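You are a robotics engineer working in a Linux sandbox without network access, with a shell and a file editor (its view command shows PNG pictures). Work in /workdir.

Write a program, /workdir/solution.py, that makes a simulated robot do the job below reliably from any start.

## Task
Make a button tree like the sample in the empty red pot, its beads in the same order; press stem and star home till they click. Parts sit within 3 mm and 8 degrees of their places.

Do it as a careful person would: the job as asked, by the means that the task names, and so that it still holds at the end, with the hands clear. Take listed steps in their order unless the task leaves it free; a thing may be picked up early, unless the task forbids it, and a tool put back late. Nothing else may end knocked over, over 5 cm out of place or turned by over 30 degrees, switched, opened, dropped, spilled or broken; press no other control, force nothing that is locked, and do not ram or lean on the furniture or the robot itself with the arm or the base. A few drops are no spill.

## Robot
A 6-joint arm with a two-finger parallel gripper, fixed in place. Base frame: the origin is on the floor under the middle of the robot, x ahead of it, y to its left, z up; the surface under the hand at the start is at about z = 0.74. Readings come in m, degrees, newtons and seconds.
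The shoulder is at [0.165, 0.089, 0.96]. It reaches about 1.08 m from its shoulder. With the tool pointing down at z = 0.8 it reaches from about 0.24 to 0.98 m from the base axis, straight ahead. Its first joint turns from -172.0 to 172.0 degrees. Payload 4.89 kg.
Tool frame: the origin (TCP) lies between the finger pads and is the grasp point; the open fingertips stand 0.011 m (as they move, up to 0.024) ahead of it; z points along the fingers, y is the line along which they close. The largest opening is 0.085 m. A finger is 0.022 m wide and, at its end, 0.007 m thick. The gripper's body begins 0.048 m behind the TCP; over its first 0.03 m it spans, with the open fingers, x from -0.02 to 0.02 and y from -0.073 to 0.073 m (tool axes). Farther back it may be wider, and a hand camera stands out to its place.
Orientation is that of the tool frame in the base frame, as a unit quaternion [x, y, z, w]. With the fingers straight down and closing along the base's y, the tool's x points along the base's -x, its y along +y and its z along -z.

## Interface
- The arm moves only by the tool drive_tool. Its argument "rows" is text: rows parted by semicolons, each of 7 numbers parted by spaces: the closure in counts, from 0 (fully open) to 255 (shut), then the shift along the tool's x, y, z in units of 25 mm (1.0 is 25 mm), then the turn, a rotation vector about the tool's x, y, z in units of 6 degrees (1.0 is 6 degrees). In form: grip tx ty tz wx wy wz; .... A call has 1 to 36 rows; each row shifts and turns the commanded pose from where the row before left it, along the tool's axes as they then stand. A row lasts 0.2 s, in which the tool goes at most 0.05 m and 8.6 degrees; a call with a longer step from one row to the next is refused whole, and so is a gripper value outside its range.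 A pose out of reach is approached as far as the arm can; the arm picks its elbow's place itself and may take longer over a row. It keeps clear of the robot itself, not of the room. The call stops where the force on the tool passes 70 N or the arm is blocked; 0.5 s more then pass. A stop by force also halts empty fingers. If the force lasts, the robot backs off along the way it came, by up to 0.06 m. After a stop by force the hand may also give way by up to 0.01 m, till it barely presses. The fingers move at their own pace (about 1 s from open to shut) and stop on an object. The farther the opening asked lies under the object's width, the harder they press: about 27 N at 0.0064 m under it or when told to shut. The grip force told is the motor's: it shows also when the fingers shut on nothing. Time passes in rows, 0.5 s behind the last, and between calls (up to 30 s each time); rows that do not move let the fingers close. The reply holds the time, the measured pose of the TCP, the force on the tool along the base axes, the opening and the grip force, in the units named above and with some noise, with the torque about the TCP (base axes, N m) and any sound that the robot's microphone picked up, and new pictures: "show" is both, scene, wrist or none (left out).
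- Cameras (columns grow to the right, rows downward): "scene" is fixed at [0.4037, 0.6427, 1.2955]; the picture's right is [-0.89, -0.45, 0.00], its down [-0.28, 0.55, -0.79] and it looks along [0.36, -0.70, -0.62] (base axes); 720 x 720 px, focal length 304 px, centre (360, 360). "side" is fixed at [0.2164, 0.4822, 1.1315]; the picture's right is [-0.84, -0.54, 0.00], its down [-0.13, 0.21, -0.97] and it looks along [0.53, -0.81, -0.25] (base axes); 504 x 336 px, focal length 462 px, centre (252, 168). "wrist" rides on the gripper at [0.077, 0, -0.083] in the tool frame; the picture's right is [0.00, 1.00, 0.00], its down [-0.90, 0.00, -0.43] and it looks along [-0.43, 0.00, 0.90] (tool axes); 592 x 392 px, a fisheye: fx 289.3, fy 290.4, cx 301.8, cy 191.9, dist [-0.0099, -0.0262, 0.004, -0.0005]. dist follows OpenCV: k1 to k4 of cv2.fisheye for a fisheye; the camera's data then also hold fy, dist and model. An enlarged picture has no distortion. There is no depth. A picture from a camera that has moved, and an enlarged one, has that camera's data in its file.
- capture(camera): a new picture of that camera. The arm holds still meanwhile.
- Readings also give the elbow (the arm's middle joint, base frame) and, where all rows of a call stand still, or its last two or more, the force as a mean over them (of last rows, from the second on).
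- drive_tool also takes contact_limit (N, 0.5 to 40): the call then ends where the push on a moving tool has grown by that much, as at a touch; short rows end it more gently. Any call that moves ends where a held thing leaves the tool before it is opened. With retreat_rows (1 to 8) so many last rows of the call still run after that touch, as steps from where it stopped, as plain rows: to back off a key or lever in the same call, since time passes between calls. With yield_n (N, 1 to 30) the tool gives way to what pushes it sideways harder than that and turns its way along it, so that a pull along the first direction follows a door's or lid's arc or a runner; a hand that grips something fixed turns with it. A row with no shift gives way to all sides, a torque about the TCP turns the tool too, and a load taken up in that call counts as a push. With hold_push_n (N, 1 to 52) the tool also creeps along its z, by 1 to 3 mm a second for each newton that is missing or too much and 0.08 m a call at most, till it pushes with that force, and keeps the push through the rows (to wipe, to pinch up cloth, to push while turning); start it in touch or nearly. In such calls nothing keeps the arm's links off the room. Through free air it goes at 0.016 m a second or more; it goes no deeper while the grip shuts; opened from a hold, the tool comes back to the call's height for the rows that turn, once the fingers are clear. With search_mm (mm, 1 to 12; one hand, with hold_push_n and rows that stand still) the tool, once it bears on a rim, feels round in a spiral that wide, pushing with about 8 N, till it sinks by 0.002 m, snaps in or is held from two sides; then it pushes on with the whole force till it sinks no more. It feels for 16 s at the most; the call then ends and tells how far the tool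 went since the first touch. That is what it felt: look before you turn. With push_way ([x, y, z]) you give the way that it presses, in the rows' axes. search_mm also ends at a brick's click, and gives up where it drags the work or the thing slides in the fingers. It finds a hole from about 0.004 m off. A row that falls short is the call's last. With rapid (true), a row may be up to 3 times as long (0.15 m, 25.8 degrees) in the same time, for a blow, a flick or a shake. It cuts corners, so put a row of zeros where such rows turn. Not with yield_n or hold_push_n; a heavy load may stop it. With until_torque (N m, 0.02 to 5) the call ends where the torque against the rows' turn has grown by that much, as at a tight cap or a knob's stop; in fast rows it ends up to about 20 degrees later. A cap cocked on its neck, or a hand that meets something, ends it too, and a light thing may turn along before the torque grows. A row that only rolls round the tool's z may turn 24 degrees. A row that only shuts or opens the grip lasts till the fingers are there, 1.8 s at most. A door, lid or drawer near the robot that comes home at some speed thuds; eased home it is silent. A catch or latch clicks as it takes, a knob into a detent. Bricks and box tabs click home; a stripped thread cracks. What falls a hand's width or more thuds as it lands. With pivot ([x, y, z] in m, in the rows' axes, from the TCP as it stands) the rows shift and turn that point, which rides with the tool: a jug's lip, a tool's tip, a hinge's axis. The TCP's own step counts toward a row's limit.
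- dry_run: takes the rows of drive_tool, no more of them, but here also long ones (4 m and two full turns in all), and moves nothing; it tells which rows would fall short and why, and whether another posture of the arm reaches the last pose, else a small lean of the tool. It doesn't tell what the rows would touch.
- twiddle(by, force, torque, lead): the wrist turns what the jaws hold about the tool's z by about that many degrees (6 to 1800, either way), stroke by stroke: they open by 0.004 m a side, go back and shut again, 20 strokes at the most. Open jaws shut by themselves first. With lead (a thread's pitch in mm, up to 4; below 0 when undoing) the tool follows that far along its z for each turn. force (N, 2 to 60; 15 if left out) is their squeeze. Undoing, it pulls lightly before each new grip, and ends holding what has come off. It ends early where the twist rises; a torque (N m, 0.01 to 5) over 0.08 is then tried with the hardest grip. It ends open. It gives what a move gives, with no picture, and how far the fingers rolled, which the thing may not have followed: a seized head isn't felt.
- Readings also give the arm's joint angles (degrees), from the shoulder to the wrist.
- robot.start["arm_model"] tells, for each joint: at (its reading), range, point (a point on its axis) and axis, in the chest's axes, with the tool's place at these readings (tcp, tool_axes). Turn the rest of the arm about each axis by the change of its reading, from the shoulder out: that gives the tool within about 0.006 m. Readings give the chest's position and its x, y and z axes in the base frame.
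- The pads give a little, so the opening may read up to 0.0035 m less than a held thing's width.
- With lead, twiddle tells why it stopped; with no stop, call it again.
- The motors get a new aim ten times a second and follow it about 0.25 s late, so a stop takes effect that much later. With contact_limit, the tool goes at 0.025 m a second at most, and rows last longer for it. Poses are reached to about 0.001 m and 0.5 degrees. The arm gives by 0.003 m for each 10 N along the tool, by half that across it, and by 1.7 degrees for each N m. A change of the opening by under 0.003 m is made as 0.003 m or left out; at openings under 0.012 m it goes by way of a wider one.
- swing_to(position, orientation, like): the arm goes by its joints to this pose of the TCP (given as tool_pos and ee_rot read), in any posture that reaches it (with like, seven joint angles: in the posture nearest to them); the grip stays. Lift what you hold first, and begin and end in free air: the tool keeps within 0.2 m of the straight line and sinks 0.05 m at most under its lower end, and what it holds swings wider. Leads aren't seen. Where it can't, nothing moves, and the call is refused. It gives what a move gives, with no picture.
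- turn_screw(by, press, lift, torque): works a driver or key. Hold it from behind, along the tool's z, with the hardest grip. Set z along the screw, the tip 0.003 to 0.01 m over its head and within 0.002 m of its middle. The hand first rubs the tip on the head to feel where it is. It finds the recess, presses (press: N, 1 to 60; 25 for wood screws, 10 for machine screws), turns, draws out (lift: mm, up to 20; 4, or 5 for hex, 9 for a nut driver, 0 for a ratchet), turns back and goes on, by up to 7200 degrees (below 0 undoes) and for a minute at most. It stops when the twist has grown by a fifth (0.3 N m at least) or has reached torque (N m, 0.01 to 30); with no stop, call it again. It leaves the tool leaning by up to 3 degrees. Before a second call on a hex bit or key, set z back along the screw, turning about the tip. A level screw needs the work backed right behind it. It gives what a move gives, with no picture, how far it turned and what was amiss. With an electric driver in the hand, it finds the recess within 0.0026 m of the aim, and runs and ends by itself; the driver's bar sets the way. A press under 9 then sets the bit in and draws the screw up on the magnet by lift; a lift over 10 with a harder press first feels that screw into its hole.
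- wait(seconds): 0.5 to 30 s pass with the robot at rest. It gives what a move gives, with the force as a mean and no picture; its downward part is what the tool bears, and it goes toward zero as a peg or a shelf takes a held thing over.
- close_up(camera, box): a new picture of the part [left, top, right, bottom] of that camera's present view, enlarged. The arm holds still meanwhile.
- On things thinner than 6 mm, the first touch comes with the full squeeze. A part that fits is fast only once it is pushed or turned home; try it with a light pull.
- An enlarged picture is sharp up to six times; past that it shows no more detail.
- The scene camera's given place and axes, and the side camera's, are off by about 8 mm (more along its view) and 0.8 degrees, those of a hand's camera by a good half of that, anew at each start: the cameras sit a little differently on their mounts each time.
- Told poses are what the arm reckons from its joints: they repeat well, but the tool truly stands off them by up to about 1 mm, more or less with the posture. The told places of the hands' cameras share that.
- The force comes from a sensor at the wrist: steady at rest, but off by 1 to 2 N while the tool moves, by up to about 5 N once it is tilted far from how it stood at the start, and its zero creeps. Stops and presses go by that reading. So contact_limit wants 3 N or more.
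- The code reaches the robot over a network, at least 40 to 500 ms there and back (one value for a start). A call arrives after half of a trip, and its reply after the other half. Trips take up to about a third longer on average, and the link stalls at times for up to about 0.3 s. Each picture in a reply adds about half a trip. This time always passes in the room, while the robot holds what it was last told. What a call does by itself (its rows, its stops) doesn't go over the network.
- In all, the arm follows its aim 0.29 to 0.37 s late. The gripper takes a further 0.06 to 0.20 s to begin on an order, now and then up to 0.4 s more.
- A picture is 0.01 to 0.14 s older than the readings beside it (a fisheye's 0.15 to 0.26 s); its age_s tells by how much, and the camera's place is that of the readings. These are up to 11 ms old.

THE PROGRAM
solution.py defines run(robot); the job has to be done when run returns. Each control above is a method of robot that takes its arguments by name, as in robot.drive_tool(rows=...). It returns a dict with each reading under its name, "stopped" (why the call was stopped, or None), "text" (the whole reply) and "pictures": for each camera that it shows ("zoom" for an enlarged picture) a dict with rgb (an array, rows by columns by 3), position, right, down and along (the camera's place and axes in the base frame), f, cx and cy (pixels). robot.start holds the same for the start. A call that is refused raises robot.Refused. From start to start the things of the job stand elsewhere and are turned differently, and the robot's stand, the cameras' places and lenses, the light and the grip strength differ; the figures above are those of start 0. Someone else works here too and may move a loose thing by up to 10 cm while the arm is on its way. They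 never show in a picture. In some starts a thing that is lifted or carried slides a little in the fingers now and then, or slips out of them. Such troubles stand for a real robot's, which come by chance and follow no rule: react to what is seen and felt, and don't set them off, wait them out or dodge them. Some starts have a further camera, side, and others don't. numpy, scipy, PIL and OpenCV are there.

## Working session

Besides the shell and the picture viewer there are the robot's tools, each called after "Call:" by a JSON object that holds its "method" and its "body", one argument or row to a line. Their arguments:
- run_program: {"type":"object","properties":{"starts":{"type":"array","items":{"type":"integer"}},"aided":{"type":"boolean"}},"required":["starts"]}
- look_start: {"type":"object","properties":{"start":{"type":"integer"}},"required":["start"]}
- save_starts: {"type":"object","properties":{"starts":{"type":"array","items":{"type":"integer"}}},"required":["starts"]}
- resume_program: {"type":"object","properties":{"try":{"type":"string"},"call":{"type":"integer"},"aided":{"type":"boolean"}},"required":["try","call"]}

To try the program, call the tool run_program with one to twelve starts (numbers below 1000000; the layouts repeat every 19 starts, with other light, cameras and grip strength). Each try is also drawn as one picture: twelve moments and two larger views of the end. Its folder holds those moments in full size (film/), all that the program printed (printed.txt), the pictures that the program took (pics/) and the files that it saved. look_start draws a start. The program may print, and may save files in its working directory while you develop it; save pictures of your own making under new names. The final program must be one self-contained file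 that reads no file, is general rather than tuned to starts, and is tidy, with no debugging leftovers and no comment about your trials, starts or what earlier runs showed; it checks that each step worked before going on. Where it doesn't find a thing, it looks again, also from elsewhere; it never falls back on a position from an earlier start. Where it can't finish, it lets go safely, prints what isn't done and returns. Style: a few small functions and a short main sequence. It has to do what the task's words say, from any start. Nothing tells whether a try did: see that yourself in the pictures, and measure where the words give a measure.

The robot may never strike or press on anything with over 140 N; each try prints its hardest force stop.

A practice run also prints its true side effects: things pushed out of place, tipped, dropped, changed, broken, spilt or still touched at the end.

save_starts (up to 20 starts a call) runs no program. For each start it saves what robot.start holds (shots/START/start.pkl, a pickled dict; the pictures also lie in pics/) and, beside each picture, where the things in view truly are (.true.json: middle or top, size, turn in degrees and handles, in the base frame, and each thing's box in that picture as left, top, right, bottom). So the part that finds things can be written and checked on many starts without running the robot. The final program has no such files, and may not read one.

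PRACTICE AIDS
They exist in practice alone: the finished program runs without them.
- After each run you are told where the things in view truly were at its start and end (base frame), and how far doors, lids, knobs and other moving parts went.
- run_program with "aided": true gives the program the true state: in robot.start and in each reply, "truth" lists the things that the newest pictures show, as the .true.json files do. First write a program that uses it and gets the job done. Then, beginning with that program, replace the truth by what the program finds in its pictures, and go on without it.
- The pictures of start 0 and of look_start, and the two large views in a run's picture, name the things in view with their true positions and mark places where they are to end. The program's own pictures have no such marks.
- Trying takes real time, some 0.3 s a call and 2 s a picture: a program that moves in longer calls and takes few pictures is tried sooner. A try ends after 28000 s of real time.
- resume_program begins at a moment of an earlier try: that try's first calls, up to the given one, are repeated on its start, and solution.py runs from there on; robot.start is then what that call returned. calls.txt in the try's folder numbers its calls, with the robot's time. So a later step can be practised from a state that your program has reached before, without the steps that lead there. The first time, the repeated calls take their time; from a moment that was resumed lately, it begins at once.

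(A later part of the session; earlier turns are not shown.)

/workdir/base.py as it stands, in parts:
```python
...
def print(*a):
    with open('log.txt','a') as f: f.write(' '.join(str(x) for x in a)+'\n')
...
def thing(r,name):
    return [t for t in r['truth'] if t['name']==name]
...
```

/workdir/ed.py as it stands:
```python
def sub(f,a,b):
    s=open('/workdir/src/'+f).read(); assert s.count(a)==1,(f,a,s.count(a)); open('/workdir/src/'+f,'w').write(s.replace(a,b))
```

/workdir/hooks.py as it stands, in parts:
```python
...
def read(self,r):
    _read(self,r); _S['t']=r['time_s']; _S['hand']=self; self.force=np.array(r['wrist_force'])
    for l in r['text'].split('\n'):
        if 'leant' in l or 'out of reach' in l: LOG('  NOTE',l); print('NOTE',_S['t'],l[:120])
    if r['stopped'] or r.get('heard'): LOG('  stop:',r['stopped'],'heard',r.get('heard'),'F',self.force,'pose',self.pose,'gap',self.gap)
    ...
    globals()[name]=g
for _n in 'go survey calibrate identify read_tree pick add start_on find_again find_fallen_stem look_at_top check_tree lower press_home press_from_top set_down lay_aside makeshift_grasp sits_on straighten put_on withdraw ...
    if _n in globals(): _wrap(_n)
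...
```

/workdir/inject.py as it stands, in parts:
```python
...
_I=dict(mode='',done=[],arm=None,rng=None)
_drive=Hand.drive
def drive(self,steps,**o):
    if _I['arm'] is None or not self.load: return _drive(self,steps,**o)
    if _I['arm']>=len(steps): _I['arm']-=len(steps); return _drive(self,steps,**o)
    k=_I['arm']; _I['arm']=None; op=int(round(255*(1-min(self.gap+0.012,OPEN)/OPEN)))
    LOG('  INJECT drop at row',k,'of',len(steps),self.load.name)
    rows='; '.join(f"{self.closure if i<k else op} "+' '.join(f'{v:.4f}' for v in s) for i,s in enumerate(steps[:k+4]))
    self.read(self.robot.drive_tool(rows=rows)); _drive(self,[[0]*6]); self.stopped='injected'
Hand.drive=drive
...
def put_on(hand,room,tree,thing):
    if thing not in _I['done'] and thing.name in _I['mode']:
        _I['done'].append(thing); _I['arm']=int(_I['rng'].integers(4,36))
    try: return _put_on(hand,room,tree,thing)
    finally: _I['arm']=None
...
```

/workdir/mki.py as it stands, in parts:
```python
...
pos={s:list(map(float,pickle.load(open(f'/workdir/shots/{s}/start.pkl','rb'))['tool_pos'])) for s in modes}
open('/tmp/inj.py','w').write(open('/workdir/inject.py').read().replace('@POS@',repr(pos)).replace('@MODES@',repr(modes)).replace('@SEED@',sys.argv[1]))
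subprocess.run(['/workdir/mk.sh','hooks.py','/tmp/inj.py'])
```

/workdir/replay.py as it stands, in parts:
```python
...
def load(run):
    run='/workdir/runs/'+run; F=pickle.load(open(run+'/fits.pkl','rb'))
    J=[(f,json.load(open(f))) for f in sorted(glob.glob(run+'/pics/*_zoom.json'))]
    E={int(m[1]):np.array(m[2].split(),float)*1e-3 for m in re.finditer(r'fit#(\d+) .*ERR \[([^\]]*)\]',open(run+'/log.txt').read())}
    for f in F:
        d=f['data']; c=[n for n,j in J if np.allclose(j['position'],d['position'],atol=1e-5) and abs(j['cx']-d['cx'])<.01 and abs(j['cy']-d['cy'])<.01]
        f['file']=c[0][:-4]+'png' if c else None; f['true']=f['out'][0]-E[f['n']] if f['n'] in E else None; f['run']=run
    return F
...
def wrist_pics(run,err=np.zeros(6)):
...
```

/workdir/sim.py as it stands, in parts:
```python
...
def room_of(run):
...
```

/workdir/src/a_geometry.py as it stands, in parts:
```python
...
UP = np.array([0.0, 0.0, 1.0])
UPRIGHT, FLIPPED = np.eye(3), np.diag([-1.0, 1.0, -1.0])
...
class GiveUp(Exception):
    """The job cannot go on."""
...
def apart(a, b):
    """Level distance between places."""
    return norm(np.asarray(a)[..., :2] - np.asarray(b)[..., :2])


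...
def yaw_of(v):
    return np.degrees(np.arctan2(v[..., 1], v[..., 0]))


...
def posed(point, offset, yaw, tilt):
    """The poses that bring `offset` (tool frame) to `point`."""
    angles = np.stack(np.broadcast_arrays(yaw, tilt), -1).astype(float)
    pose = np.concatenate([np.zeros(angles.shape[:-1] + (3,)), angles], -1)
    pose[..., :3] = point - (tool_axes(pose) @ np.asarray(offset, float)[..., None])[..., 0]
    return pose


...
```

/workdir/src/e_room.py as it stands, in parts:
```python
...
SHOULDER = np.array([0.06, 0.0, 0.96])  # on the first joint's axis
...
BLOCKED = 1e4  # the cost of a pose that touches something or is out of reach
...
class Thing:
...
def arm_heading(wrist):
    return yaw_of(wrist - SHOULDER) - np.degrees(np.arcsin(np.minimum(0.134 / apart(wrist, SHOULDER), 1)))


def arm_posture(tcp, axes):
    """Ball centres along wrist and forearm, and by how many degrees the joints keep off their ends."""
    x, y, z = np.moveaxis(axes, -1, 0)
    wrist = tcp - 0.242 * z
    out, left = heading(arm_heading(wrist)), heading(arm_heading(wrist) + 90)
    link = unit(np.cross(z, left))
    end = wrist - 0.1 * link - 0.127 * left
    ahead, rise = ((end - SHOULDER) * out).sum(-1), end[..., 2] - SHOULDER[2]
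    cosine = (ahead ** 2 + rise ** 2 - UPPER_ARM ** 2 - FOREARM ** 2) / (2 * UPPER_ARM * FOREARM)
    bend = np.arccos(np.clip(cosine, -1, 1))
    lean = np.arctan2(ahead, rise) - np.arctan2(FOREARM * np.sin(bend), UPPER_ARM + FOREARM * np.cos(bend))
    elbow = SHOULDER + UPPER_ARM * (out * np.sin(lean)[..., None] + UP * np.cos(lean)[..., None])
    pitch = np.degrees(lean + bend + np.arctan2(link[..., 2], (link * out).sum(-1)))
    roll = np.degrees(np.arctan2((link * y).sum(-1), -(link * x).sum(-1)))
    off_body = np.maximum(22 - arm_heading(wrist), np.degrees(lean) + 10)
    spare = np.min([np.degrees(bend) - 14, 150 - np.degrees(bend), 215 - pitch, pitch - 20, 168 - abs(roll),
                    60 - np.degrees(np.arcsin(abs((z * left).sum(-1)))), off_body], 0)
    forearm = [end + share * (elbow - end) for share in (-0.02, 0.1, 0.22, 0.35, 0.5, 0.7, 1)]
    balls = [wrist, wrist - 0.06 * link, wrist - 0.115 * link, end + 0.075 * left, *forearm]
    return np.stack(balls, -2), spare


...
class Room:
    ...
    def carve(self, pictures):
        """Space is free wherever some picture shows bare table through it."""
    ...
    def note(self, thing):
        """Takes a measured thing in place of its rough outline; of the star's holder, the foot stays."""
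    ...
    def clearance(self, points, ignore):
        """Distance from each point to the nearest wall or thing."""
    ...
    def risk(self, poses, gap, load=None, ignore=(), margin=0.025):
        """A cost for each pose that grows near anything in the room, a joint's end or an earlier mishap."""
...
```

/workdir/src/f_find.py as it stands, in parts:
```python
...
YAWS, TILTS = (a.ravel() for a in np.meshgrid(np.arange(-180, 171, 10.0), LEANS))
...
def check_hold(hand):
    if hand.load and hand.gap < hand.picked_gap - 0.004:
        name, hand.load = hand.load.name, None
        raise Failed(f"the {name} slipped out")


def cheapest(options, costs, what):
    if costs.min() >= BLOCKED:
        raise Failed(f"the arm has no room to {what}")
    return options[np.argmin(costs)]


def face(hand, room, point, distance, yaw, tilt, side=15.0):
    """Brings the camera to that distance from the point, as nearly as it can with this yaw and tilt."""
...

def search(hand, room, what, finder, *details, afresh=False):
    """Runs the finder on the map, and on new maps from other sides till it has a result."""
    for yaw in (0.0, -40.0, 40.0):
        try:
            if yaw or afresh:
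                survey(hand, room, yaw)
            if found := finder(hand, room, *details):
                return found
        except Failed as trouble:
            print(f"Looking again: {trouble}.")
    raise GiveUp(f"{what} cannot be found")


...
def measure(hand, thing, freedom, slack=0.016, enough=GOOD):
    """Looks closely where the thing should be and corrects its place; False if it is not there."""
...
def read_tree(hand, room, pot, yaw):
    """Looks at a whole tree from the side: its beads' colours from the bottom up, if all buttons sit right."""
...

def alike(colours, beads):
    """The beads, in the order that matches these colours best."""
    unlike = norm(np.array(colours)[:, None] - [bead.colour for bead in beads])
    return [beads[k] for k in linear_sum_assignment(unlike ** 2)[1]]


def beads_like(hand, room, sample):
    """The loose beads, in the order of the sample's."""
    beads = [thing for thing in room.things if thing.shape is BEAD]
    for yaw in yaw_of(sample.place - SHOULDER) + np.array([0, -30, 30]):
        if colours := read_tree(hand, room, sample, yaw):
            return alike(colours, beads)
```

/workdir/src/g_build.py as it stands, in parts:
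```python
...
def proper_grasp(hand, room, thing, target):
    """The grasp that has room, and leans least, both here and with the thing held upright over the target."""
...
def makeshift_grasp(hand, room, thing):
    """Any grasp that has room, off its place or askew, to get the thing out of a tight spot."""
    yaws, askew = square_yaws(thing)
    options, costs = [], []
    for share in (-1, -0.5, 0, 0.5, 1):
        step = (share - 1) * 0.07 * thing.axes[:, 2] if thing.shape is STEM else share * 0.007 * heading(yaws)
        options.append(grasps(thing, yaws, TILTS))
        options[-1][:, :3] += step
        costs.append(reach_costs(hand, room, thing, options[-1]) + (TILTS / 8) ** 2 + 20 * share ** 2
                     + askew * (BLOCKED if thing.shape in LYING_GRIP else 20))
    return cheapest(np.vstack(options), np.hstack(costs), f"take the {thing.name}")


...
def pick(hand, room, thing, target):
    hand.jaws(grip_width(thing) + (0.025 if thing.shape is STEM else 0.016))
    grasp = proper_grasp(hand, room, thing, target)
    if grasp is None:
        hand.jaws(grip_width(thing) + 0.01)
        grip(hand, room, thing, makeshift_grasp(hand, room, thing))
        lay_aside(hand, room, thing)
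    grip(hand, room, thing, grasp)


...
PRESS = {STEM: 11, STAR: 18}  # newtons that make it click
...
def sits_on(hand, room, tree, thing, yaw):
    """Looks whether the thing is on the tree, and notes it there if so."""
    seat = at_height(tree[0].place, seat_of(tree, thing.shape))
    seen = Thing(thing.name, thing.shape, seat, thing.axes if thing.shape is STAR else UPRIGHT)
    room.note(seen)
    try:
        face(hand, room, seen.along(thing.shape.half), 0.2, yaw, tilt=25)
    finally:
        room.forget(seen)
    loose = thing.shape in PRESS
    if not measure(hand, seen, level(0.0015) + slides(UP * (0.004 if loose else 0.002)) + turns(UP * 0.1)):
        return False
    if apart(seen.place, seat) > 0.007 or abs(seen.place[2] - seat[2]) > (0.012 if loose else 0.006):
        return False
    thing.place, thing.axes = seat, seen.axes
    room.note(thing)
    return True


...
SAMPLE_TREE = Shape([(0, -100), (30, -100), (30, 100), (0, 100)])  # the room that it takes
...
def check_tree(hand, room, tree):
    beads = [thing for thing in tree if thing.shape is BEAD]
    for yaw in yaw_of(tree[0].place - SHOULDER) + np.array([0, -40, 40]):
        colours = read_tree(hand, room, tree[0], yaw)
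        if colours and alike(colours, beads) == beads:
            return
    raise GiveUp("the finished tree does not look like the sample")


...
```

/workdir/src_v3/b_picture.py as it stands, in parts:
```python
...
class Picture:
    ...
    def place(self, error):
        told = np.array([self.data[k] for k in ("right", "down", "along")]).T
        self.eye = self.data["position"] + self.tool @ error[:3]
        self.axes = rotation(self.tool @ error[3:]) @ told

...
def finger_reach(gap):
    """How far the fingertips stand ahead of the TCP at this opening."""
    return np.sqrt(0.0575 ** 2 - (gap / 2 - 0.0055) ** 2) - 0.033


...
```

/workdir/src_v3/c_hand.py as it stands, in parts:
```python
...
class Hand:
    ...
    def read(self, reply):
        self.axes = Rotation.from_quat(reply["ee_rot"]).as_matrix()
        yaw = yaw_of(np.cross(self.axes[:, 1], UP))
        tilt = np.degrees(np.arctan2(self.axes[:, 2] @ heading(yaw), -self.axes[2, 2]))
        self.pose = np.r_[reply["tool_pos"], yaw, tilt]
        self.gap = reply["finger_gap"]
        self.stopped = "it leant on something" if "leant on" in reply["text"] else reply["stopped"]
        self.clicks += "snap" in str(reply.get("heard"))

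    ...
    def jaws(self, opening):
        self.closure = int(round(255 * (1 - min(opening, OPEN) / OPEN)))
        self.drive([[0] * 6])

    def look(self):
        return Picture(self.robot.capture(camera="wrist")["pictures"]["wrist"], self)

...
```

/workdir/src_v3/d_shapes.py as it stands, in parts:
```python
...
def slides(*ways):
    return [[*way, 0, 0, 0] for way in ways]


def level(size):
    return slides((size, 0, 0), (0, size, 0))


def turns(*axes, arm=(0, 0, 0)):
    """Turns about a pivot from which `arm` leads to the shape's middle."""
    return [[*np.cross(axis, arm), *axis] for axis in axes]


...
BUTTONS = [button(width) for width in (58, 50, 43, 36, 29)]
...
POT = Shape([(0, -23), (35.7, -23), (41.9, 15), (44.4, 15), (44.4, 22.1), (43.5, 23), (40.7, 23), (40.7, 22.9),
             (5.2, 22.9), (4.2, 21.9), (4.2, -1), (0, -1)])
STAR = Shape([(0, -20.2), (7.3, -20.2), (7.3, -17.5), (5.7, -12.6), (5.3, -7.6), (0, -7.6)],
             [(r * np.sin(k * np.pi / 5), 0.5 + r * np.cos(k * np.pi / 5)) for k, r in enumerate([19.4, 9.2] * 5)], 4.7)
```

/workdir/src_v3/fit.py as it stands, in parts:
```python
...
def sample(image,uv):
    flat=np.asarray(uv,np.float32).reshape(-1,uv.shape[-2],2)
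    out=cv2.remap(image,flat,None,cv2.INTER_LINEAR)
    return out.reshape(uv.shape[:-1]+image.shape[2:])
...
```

View /workdir/runs/030_start11/film.png

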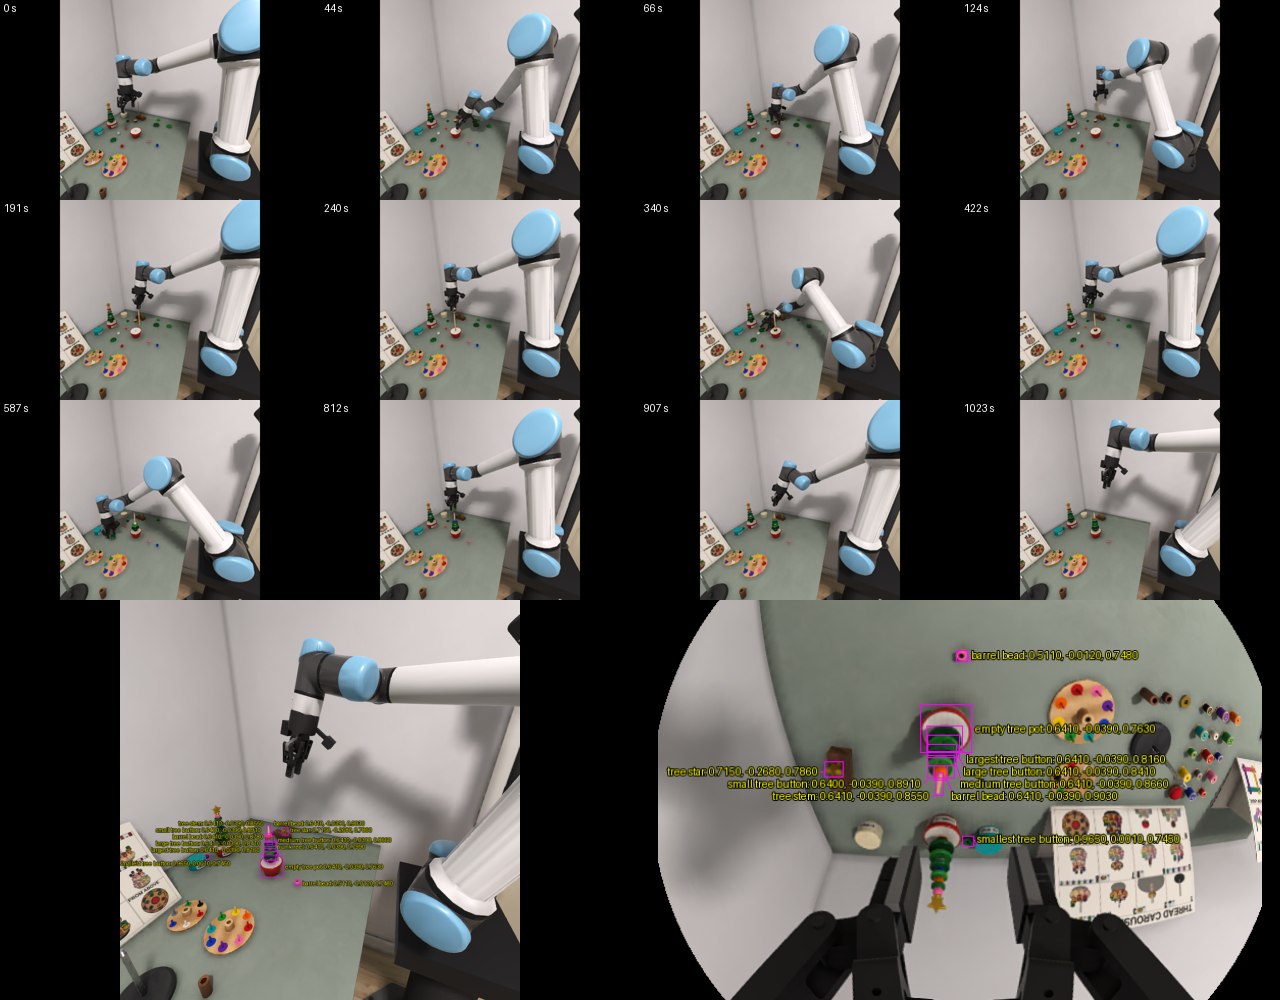

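```bash
cd /workdir && cp -r src src_v4 && cat > /tmp/e.py <<'EOF'
import sys; sys.path.insert(0,'/workdir')
from ed import sub
sub('f_find.py','''        name, hand.load = hand.load.name, None
        raise Failed''','''        name, hand.load = hand.load.name, None
        hand.jaws(hand.picked_gap + 0.016)  # it may still be caught between the fingers
        raise Failed''')
sub('e_room.py','''    off_body = np.maximum(22 - arm_heading(wrist), np.degrees(lean) + 10)
''','''    off_body = np.maximum(22 - arm_heading(wrist), np.degrees(lean) + 10)
    off_axis = (apart(wrist, SHOULDER) - 0.16) / 0.003
''')
sub('e_room.py','''.sum(-1)))), off_body], 0)''','''.sum(-1)))), off_body, off_axis], 0)''')
sub('c_hand.py','''        self.clicks += "snap" in str(reply.get("heard"))''','''        self.clicks += ("snap" in str(reply.get("heard"))) - ("pop" in str(reply.get("heard")))''')
sub('f_find.py','''def alike(colours, beads):''','''def tree_readings(hand, room, pot):
    """The colours of a tree's beads, from one side after another."""
    for yaw in yaw_of(pot.place - SHOULDER) + np.array([0, -35, 35]):
        try:
            if colours := read_tree(hand, room, pot, yaw):
                yield colours
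        except Failed as trouble:
            print(f"Looking again: {trouble}.")


def alike(colours, beads):''')
sub('f_find.py','''    for yaw in yaw_of(sample.place - SHOULDER) + np.array([0, -30, 30]):
        if colours := read_tree(hand, room, sample, yaw):
            return alike(colours, beads)''','''    for colours in tree_readings(hand, room, sample):
        return alike(colours, beads)''')
sub('g_build.py','''    for yaw in yaw_of(tree[0].place - SHOULDER) + np.array([0, -40, 40]):
        colours = read_tree(hand, room, tree[0], yaw)
        if colours and alike(colours, beads) == beads:
            return
    raise GiveUp(''','''    if not any(alike(colours, beads) == beads for colours in tree_readings(hand, room, tree[0])):
        raise GiveUp(''')
sub('f_find.py','''def search(hand, room, what''','''def look_round(hand, room, spot):
    """Adds nearer views of the spot to the map."""
    pictures = [picture for picture, _ in room.views]
    for yaw, tilt in ((-60, 20), (0, -15), (60, 20)):
        face(hand, room, spot, 0.33, yaw, tilt)
        pictures.append(hand.look())
    room.carve(pictures)


def search(hand, room, what''')
EOF
python3 /tmp/e.py; cat ed.py; cat src/d_shapes.py src/b_picture.py; cat sim.py
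```

```text
def sub(f,a,b):
    s=open('/workdir/src/'+f).read(); assert s.count(a)==1,(f,a,s.count(a)); open('/workdir/src/'+f,'w').write(s.replace(a,b))
# ---------------------------------------------------------------- shapes and their fit to a picture

class Shape:
    """A turned part, given by its (radius, height) outline in mm about its middle.

    `plate` adds a flat piece: its (x, height) outline and half its thickness along y.
    """

    def __init__(self, outline, plate=None, half_thick=0):
        self.outline, self.half_thick = np.array(outline, float) * MM, half_thick * MM
        self.plate = None if plate is None else np.array(plate) * MM
        self.radius, self.half = self.outline.max(0)
        way = unit(np.diff(self.outline, axis=0))
        creases = [self.ring(*corner) for corner, a, b in zip(self.outline[1:], way, way[1:])
                   if a @ b < 0.9 and corner[0] > 0]
        self.flank = np.array([[*spot, w[1], -w[0]] for a, b, w in zip(self.outline, self.outline[1:], way)
                               for spot in np.linspace(a, b, min(int(norm(b - a) / 4e-4), 120) + 3)[1:-1]
                               if w[1] > 0.2])
        self.sections = [self.section(self.outline)]
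        if plate is not None:
            creases += self.plate_edges()
            self.sections.append(self.section(self.plate))
            self.radius, self.half = self.plate.max(0)[0], -self.outline[0, 1]
        self.width = 2 * (self.half_thick or self.radius)  # where the fingers take it
        self.points, self.tangents = (np.vstack(column) for column in zip(*creases))

    @staticmethod
    def ring(radius, height):
        out = heading(np.linspace(0, 360, int(20 + radius / 2e-4), endpoint=False))
        return radius * out + height * UP, np.cross(UP, out)

    def plate_edges(self):
        corners, side = np.insert(self.plate, 1, 0, axis=1), np.array([0, self.half_thick, 0])
        lines = [(a + s, b + s) for a, b in zip(corners, np.roll(corners, 1, 0)) for s in (side, -side)]
        lines += [(a - side, a + side) for a in corners]
        return [(np.linspace(a, b, 18)[1:-1], np.tile(unit(b - a), (16, 1))) for a, b in lines]

    @staticmethod
    def section(outline):
        cells = np.zeros((2001, 1001), np.uint8)
        cv2.fillPoly(cells, [np.round(outline / 1e-4 + [500, 1000]).astype(np.int32)], 1)
        return cv2.erode(cells, np.ones((5, 5), np.uint8)) > 0

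    def depth(self, axes):
        """How far its lowest point lies under its middle when it is turned like that."""
        return max((self.outline @ [norm(axes[2, :2]), -axes[2, 2]]).max(), -(self.points @ axes[2]).min())

    def contains(self, points):
        row = np.clip(points[..., 2] / 1e-4 + 1000.5, 0, 2000).astype(int)
        across = np.maximum(norm(points[..., :2]), 4e-4), points[..., 0]
        inside = [cells[row, np.clip(a / 1e-4 + 500.5, 0, 1000).astype(int)] for cells, a in zip(self.sections, across)]
        return inside[0] | inside[-1] & (abs(points[..., 1]) < self.half_thick - 2e-4)

    def hides(self, points, eye):
        return self.contains(points[:, None] + unit(eye - points)[:, None] * np.geomspace(4e-4, 0.09, 60)[:, None]).any(1)

    def edges(self, eye):
        """Points and tangents of the creases and contours that show from the eye."""
        radius, height, out, up = self.flank.T
        cosine = (radius - up * (eye[2] - height) / out) / (norm(eye[:2]) + 1e-9)
        radius, height, out, up = self.flank[abs(cosine) < 1].T[..., None]
        points, tangents = [self.points], [self.tangents]
        for side in (-1, 1):
            way = heading(yaw_of(eye) + side * np.degrees(np.arccos(cosine[abs(cosine) < 1])))
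            points.append(way * radius + UP * height)
            tangents.append(unit(np.cross(way * out + UP * up, eye - points[-1])))
        points, tangents = np.vstack(points), np.vstack(tangents)
        seen = ~self.hides(points, eye)
        return points[seen], tangents[seen]


def slides(*ways):
    return [[*way, 0, 0, 0] for way in ways]


def level(size):
    return slides((size, 0, 0), (0, size, 0))


def turns(*axes, arm=(0, 0, 0)):
    """Turns about a pivot from which `arm` leads to the shape's middle."""
    return [[*np.cross(axis, arm), *axis] for axis in axes]


def fit(picture, shape, place, axes, freedom, keep=None):
    """Lays the shape's edges on the picture's: returns its place, its axes and the share that matches.

    `freedom` lists the ways it may be off (`slides` and `turns`), each as long as is likely.
    `keep` tells which of the shape's points to use.
    """
    freedom, random = np.array(freedom, float), np.random.default_rng(0)

    def moved(amounts):
        change = amounts @ freedom
        return place + change[..., :3], rotation(change[..., 3:]) @ axes

    def narrow_down(fields):
        best, spread, count = np.zeros(len(freedom)), np.eye(len(freedom)), 2000
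        for field in fields:
            middle, frame = moved(best)
            points, tangents = shape.edges((picture.eye - middle) @ frame)
            used = np.flatnonzero(picture.shows(middle + points @ frame.T) & (keep(points) if keep else True))
            if len(used) < 30:
                return place, axes, 0.0
            used = random.permutation(used)[:400]
            ends = picture.project(middle + [points[used], points[used] + 1e-4 * tangents[used]] @ frame.T)
            du, dv = unit(ends[1] - ends[0]).T
            doubled = np.stack([dv ** 2 - du ** 2, -2 * du * dv], -1)
            for _ in range(4):
                tries = np.vstack([best, random.multivariate_normal(best, spread, count)])
                middles, frames = moved(tries)
                uv = picture.project(middles[:, None] + points[used] @ frames.transpose(0, 2, 1))
                match = (pixels(field, uv) * doubled).sum(-1).mean(-1)
                elite = np.argsort(0.004 * (tries ** 2).sum(1) - match)[:max(12, count // 40)]
                best, scatter, count = tries[elite[0]], tries[elite] - tries[elite[0]], 200
                spread = 1.5 * scatter.T @ scatter / len(elite) + 1e-6 * np.eye(len(best))
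        return *moved(tempered(best)), match[elite[0]]

    def tempered(amounts):
        """Apparent size tells distance only roughly, so along the line of sight the expected place counts too."""
        doubt = np.r_[place - picture.eye, 0, 0, 0] * 0.15 * MM / max(shape.radius, shape.half)
        way = np.linalg.lstsq(freedom.T, doubt, rcond=None)[0]
        return amounts - np.allclose(way @ freedom, doubt) * way * (way @ amounts) / (way @ way + 1)

    return best_fit([narrow_down(picture.edges), narrow_down(picture.edges[2:])])


def best_fit(fits):
    return max(fits, key=lambda result: result[2])


def bored(half, outside):
    """The shape of a part with the kit's chamfered hole."""
    hole = [(4.4, 0.8 - half), (5.2, -half)]
    return Shape(hole + outside + [(r, -z) for r, z in hole[::-1]] + hole)


def mirrored(upper):
    return [(r, -z) for r, z in upper[::-1]] + upper


def button(width):
    r = width / 2
    return bored(4.5, mirrored([(r, 3.3), (r - 1.2, 4.5)]) + [(r - 2.85, 4.5), (r - 2.85, 1.5), (6.8, 1.5), (6.8, 4.5)])


BUTTONS = [button(width) for width in (58, 50, 43, 36, 29)]
BEAD = bored(8, [(np.sqrt(106 - 0.94 * z * z), z) for z in np.linspace(-8, 8, 61)])
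REEL = bored(13, mirrored([(14.4, 6.6), (13.6, 9.1), (15, 10), (15, 12), (14, 13)]))
STEM = Shape([(0, -93), (3, -93), (4, -91.5), (4, 81.2), (3, 83.2), (3, 91.1), (2, 93), (0, 93)])
POT = Shape([(0, -23), (35.7, -23), (41.9, 15), (44.4, 15), (44.4, 22.1), (43.5, 23), (40.7, 23), (40.7, 22.9),
             (5.2, 22.9), (4.2, 21.9), (4.2, -1), (0, -1)])
STAR = Shape([(0, -20.2), (7.3, -20.2), (7.3, -17.5), (5.7, -12.6), (5.3, -7.6), (0, -7.6)],
             [(r * np.sin(k * np.pi / 5), 0.5 + r * np.cos(k * np.pi / 5)) for k, r in enumerate([19.4, 9.2] * 5)], 4.7)


# ---------------------------------------------------------------- pictures

def pixels(image, uv):
    """The image's values at fractional (column, row) places; zero outside it."""
    count, depth = uv.size // 2, image.shape[2:]
    sheet = np.resize(uv.astype(np.float32), (count // 512 + 1, 512, 2))
    values = cv2.remap(image, sheet, None, cv2.INTER_LINEAR)
    return values.reshape(-1, *depth)[:count].reshape(uv.shape[:-1] + depth)


class Picture:
    """A picture of the hand camera, placed by the hand's present calibration."""

    def __init__(self, data, hand):
        self.data, self.rgb, self.gap = data, data["rgb"], hand.gap
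        self.tcp, self.tool = hand.pose[:3].copy(), hand.axes
        self.size = np.array(self.rgb.shape[1::-1])
        self.place(hand.camera_error)

    def place(self, error):
        told = np.array([self.data[k] for k in ("right", "down", "along")]).T
        self.eye = self.data["position"] + self.tool @ error[:3]
        self.axes = rotation(self.tool @ error[3:]) @ told

    def project(self, points):
        d, v = self.data, (points - self.eye) @ self.axes
        if d.get("model") != "fisheye":
            return v[..., :2] / np.maximum(v[..., 2:], 1e-6) * d["f"] + [d["cx"], d["cy"]]
        angle = np.minimum(np.arctan2(norm(v[..., :2]), v[..., 2]), 1.3)
        bent = angle * np.polyval([*d["dist"][::-1], 1], angle ** 2)
        return unit(v[..., :2]) * bent[..., None] * [d["f"], d["fy"]] + [d["cx"], d["cy"]]

    def shows(self, points):
        """Which points lie in the frame and not behind a finger."""
        uv = self.project(points)
        framed = ((uv > 3) & (uv < self.size - 4)).all(-1)
        return framed & ~behind_fingers((self.eye - self.tcp) @ self.tool, (points - self.tcp) @ self.tool, self.gap)

    @cached_property
    def edges(self):
        """Maps of the edges, from blurred to sharp; an edge is a vector at twice the angle of its normal."""
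        smooth = cv2.GaussianBlur(np.log(self.rgb.astype(np.float32) + 20), (0, 0), 1.2)
        dv, du = np.gradient(smooth, axis=(0, 1))
        doubled = ((du + 1j * dv) ** 2).mean(-1)
        strength, normal = np.sqrt(abs(doubled)), np.exp(0.5j * np.angle(doubled))
        uv, step = np.dstack(np.indices(strength.shape)[::-1]), np.dstack([normal.real, normal.imag])
        crest = (strength >= pixels(strength, uv + step)) & (strength > pixels(strength, uv - step))
        grain = max(0.006, 4 * np.percentile(strength, 30))
        field = crest * strength ** 4 / (strength ** 4 + grain ** 4) * normal ** 2
        field = np.dstack([field.real, field.imag]).astype(np.float32)
        return [cv2.GaussianBlur(field, (0, 0), blur) * blur * 2.5 for blur in (7, 3.5, 1.8, 1.2)]


def finger_reach(gap):
    """How far the fingertips stand ahead of the TCP at this opening."""
    return np.sqrt(0.0575 ** 2 - (gap / 2 - 0.0055) ** 2) - 0.033


def behind_fingers(eye, points, gap):
    """Which points (tool frame) a finger hides from the eye."""
    hidden = np.zeros(points.shape[:-1], bool)
    for x in (0.011, 0.0, -0.011):
        share = (eye[0] - x) / (eye[0] - points[..., 0] + 1e-9)
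        hit = eye + (points - eye) * share[..., None]
        back, out = finger_reach(gap) - hit[..., 2], abs(hit[..., 1]) - gap / 2
        hidden |= (share > 0) & (share < 1) & (back > -MM) & (out > -MM) & (out < 0.01 + 0.7 * back)
    return hidden


from replay import *
import copy
def room_of(run):
    log=open(f'/workdir/runs/{run}/log.txt').read()
    err=np.array(re.findall(r'-> \[([^\]]*)\] \[[^\]]*0.763 *\]',log)[0].split(),float)*1e-3
    W=wrist_pics(run,err); room=Room(W[1]); room.carve(W[2:7+(run>"030")])
    F=pickle.load(open(f'/workdir/runs/{run}/fits.pkl','rb'))
    pots=[f for f in F if f['shape']=='POT' and f['out'][2]>0.3]
    sample=Thing('pot',POT,at_height(pots[0]['out'][0],0.763),UPRIGHT); pot=Thing('pot',POT,at_height(pots[1]['out'][0],0.763),UPRIGHT)
    room.note(sample); room.note(Thing("sample tree", SAMPLE_TREE, sample.along(0.12), UPRIGHT)); room.note(pot)
    T=[]
    for f in sorted(F,key=lambda f:-f['out'][2]):
        sh=SH.get(f['shape'])
        if sh in (POT,None) or f['out'][2]<0.45 or f['out'][0][2]>0.84 or (sh not in (STEM,STAR) and f['out'][0][2]>0.76): continue
        if not any(apart(f['out'][0],t.place)<0.02 or (t.shape is sh and sh is not BEAD) for t in T): T.append(Thing(f['shape'],sh,f['out'][0],f['out'][1]))
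    for t in T: room.note(t)
    beads=iter([t for t in T if t.shape is BEAD]); by={t.shape:t for t in T}
    room.clutter=room.unexplained(0.01)
    return room,pot,[by[STEM]]+[next(beads) if s is BEAD else by[s] for s in LAYERS]+[by[STAR]]
def plan_all(room,pot,pieces,verbose=False):
    tree=[pot]; out=[]
    for t in pieces:
        w=grip_width(t); hand=types.SimpleNamespace(gap=w+(0.025 if t.shape is STEM else 0.016),pose=OVERVIEW)
        try:
            g=proper_grasp(hand,room,t,top_of(tree)); g=makeshift_grasp(hand,room,t) if g is None else g; ax=tool_axes(g); room.forget(t)
            hand.gap=w; hand.load=Thing(t.name,t.shape,(t.place-g[:3])@ax*[1,0,1],ax.T@t.axes); y=choose_yaw(hand,room,tree)
            out.append('%s:%d/%d>%s'%(t.name,g[3],g[4],y))
        except Failed as e: out.append('%s:FAIL%s'%(t.name,t.place[:2].round(3))); room.forget(t)
        t.place=at_height(pot.place,seat_of(tree,t.shape)); t.axes=UPRIGHT; room.note(t); tree.append(t)
    return out
if __name__=='__main__':
    for run in sys.argv[1:]: print(run,' '.join(plan_all(*room_of(run))))
```

```bash
cd /workdir && cat replay.py && cat > /tmp/d11.py <<'EOF'
import sys; sys.path.insert(0,'/workdir')
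from sim import *
run='030_start11'
room,pot,pieces=room_of(run)
log=open(f'/workdir/runs/{run}/log.txt').read()
err=np.array(re.findall(r'-> \[([^\]]*)\] \[[^\]]*0.763 *\]',log)[0].split(),float)*1e-3
W=wrist_pics(run,err)
room.things=[t for t in room.things if t.shape in (POT,SAMPLE_TREE,STAR)]
room.carve(W[-6:])
b=Thing('button',BUTTONS[-1],np.array([0.9652,0.0019,0.7445]),FLIPPED); room.note(b)
print([(t.name,t.place) for t in room.things], room.high)
xs=np.arange(0.90,1.04,0.005); ys=np.arange(0.1,-0.1,-0.005)
for z in (0.745,0.77,0.8):
    P=np.array([[[x,y,z] for y in ys] for x in xs]); c=room.clearance(P,[b])
    print(z)
    for r in c[::-1][::2]: print(''.join('#' if v<=0.001 else str(min(int(v/0.005),9)) for v in r))
poses=posed(b.place+0.0045*UP,[0,0,finger_reach(0)],YAWS,TILTS)
r=room.risk(poses,0,ignore=[b]); print((r<BLOCKED).sum(), poses[np.argmin(r)], r.min())
EOF
python3 /tmp/d11.py
```

```text
from dev import *
import re,os,sys,time
from PIL import Image
SH={'POT':POT,'STEM':STEM,'STAR':STAR,'BEAD':BEAD,'REEL':REEL,**{'B%d'%round(b.radius*2000):b for b in BUTTONS}}
def load(run):
    run='/workdir/runs/'+run; F=pickle.load(open(run+'/fits.pkl','rb'))
    J=[(f,json.load(open(f))) for f in sorted(glob.glob(run+'/pics/*_zoom.json'))]
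    E={int(m[1]):np.array(m[2].split(),float)*1e-3 for m in re.finditer(r'fit#(\d+) .*ERR \[([^\]]*)\]',open(run+'/log.txt').read())}
    for f in F:
        d=f['data']; c=[n for n,j in J if np.allclose(j['position'],d['position'],atol=1e-5) and abs(j['cx']-d['cx'])<.01 and abs(j['cy']-d['cy'])<.01]
        f['file']=c[0][:-4]+'png' if c else None; f['true']=f['out'][0]-E[f['n']] if f['n'] in E else None; f['run']=run
    return F
def pic(f):
    d=dict(f); d['data']=dict(f['data'],rgb=np.array(Image.open(f['file']).convert('RGB'))); return mkpic(d,f['err'])
def wrist_pics(run,err=np.zeros(6)):
    run='/workdir/runs/'+run; out=[]; fs=sorted(glob.glob(run+'/pics/*_wrist.json'))
    def cam(j): return np.array([j[k] for k in('right','down','along')]).T
    Rc=np.array([[0,1,0],[-.9026,0,-.4305],[-.4305,0,.9026]]).T
    for f in fs:
        j=json.load(open(f)); j={k:(np.array(v) if isinstance(v,list) else v) for k,v in j.items()}; j['rgb']=np.array(Image.open(f[:-4]+'png').convert('RGB'))
        tool=Rotation.from_matrix(cam(j)@Rc.T).as_matrix()
        out.append(mkpic(dict(gap=0.085,tcp=j['position']-tool@CAMERA,tool=tool,data=j),err))
    return out
[('pot', array([ 0.9174, -0.0581,  0.763 ])), ('sample tree', array([ 0.9174, -0.0581,  0.883 ])), ('pot', array([ 0.6474, -0.0351,  0.763 ])), ('STAR', array([ 0.7148, -0.2669,  0.7862])), ('button', array([0.9652, 0.0019, 0.7445]))] [1.0415 0.604 ]
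0.745
0000000000000000000000000000000000000000
2222222222222222222222222222222222222222
4444444444444444444444444444444444444444
5544333333333334455666666666666666666666
4322211111111122234567888888877777778888
3211###########1234567887766655555566667
211###########12234567665544433333344455
21###########012345666544332211111122233
21###########1123455543321100######00112
21############112345432110############00
21#############112343210################
2211############1233321#################
43211########1112233210#################
54322111111112233443210#################
655433333333334555543210################
0.77
0000000000000000000000000000000000000000
2222222222222222222222222222222222222222
4444444444444444444444444444444444444444
6665444444444445666666666666666666666666
5544332222232334456678888888877777778888
4432221111111222345678887766655555566667
32211#########12345677665544433333344455
221##########012345666544332211111122233
21###########1123455543321100######00112
21############112345432110############00
211############112343210################
3211############1233321#################
43211########1112233210#################
54322111111112233443210#################
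655433333333334555543210################
0.8
0000000000000000000000000000000000000000
2222222222222222222222222222222222222222
4444444444444444444444444444444444444444
6666666666666666666666666666666666666666
8776665555555666778888888888888888888888
6655444433334445567789888776666666666777
6544332222222334456788766555544444445556
5433222211112223455676654443333333333444
4332211######112345565443332222222222333
33221#########11234554333221110000011222
32221##########1123443322210########0112
43221###########1234432221############01
433211#######1112234332210############01
54432111111112233454332210############01
655433333333334555554332210##########012
0 [  0.9612   0.0067   0.7724 -50.      15.    ] 10024.924862671309
```

```bash
cd /workdir && cat > /tmp/e.py <<'EOF'
import sys; sys.path.insert(0,'/workdir')
from ed import sub
sub('g_build.py','''    return cheapest(np.vstack(options), np.hstack(costs), f"take the {thing.name}")
''','''    if np.min(costs) >= BLOCKED:
        raise GiveUp(f"the {thing.name} lies where the hand has no room")
    return np.vstack(options)[np.argmin(costs)]
''')
sub('g_build.py','''    grasp = proper_grasp(hand, room, thing, target)
    if grasp is None:
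        hand.jaws(''','''    if (grasp := proper_grasp(hand, room, thing, target)) is None:
        look_round(hand, room, thing.place)
        grasp = proper_grasp(hand, room, thing, target)
    if grasp is None:
        hand.jaws(''')
sub('g_build.py','''    loose = thing.shape in PRESS
    if not measure(hand, seen, level(0.0015) + slides(UP * (0.004 if loose else 0.002)) + turns(UP * 0.1)):
        return False
    if apart(seen.place, seat) > 0.007 or abs(seen.place[2] - seat[2]) > (0.012 if loose else 0.006):
        return False
    thing.place, thing.axes = seat, seen.axes
    room.note(thing)
    return True
''','''    for proud in (0, 0.007, 0.014) if thing.shape in PRESS else (0,):
        seen.place = expected = seat + proud * UP
        if (measure(hand, seen, level(0.0015) + slides(UP * 0.002) + turns(UP * 0.1))
                and apart(seen.place, seat) < 0.007 and abs(seen.place[2] - expected[2]) < 0.006):
            thing.place, thing.axes = seat, seen.axes
            room.note(thing)
            return True
    return False
''')
s=open('/workdir/inject.py').read()
s=s.replace("self.stopped='injected'","self.stopped='injected'; self.picked_gap=self.gap+0.0045")
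s=s.replace("_drive(self,[[0]*6]); ","self.closure=op; _drive(self,[[0]*6]); ")
s=s.replace("_I['arm']=int(_I['rng'].integers(4,36))","_I['arm']=int(_I['rng'].integers(*((40,60) if 'late' in _I['mode'] else (4,36))))")
open('/workdir/inject.py','w').write(s)
EOF
python3 /tmp/e.py; sed -i "s/ look_at_top check_tree/ look_at_top look_round check_tree/" hooks.py; python3 mki.py 3 7=stem,star,late 3=stem,star,late,reel 118=none 10=star,stem 100=star,stem 101=reel,star,stem
```

```text
1435 solution.py
```

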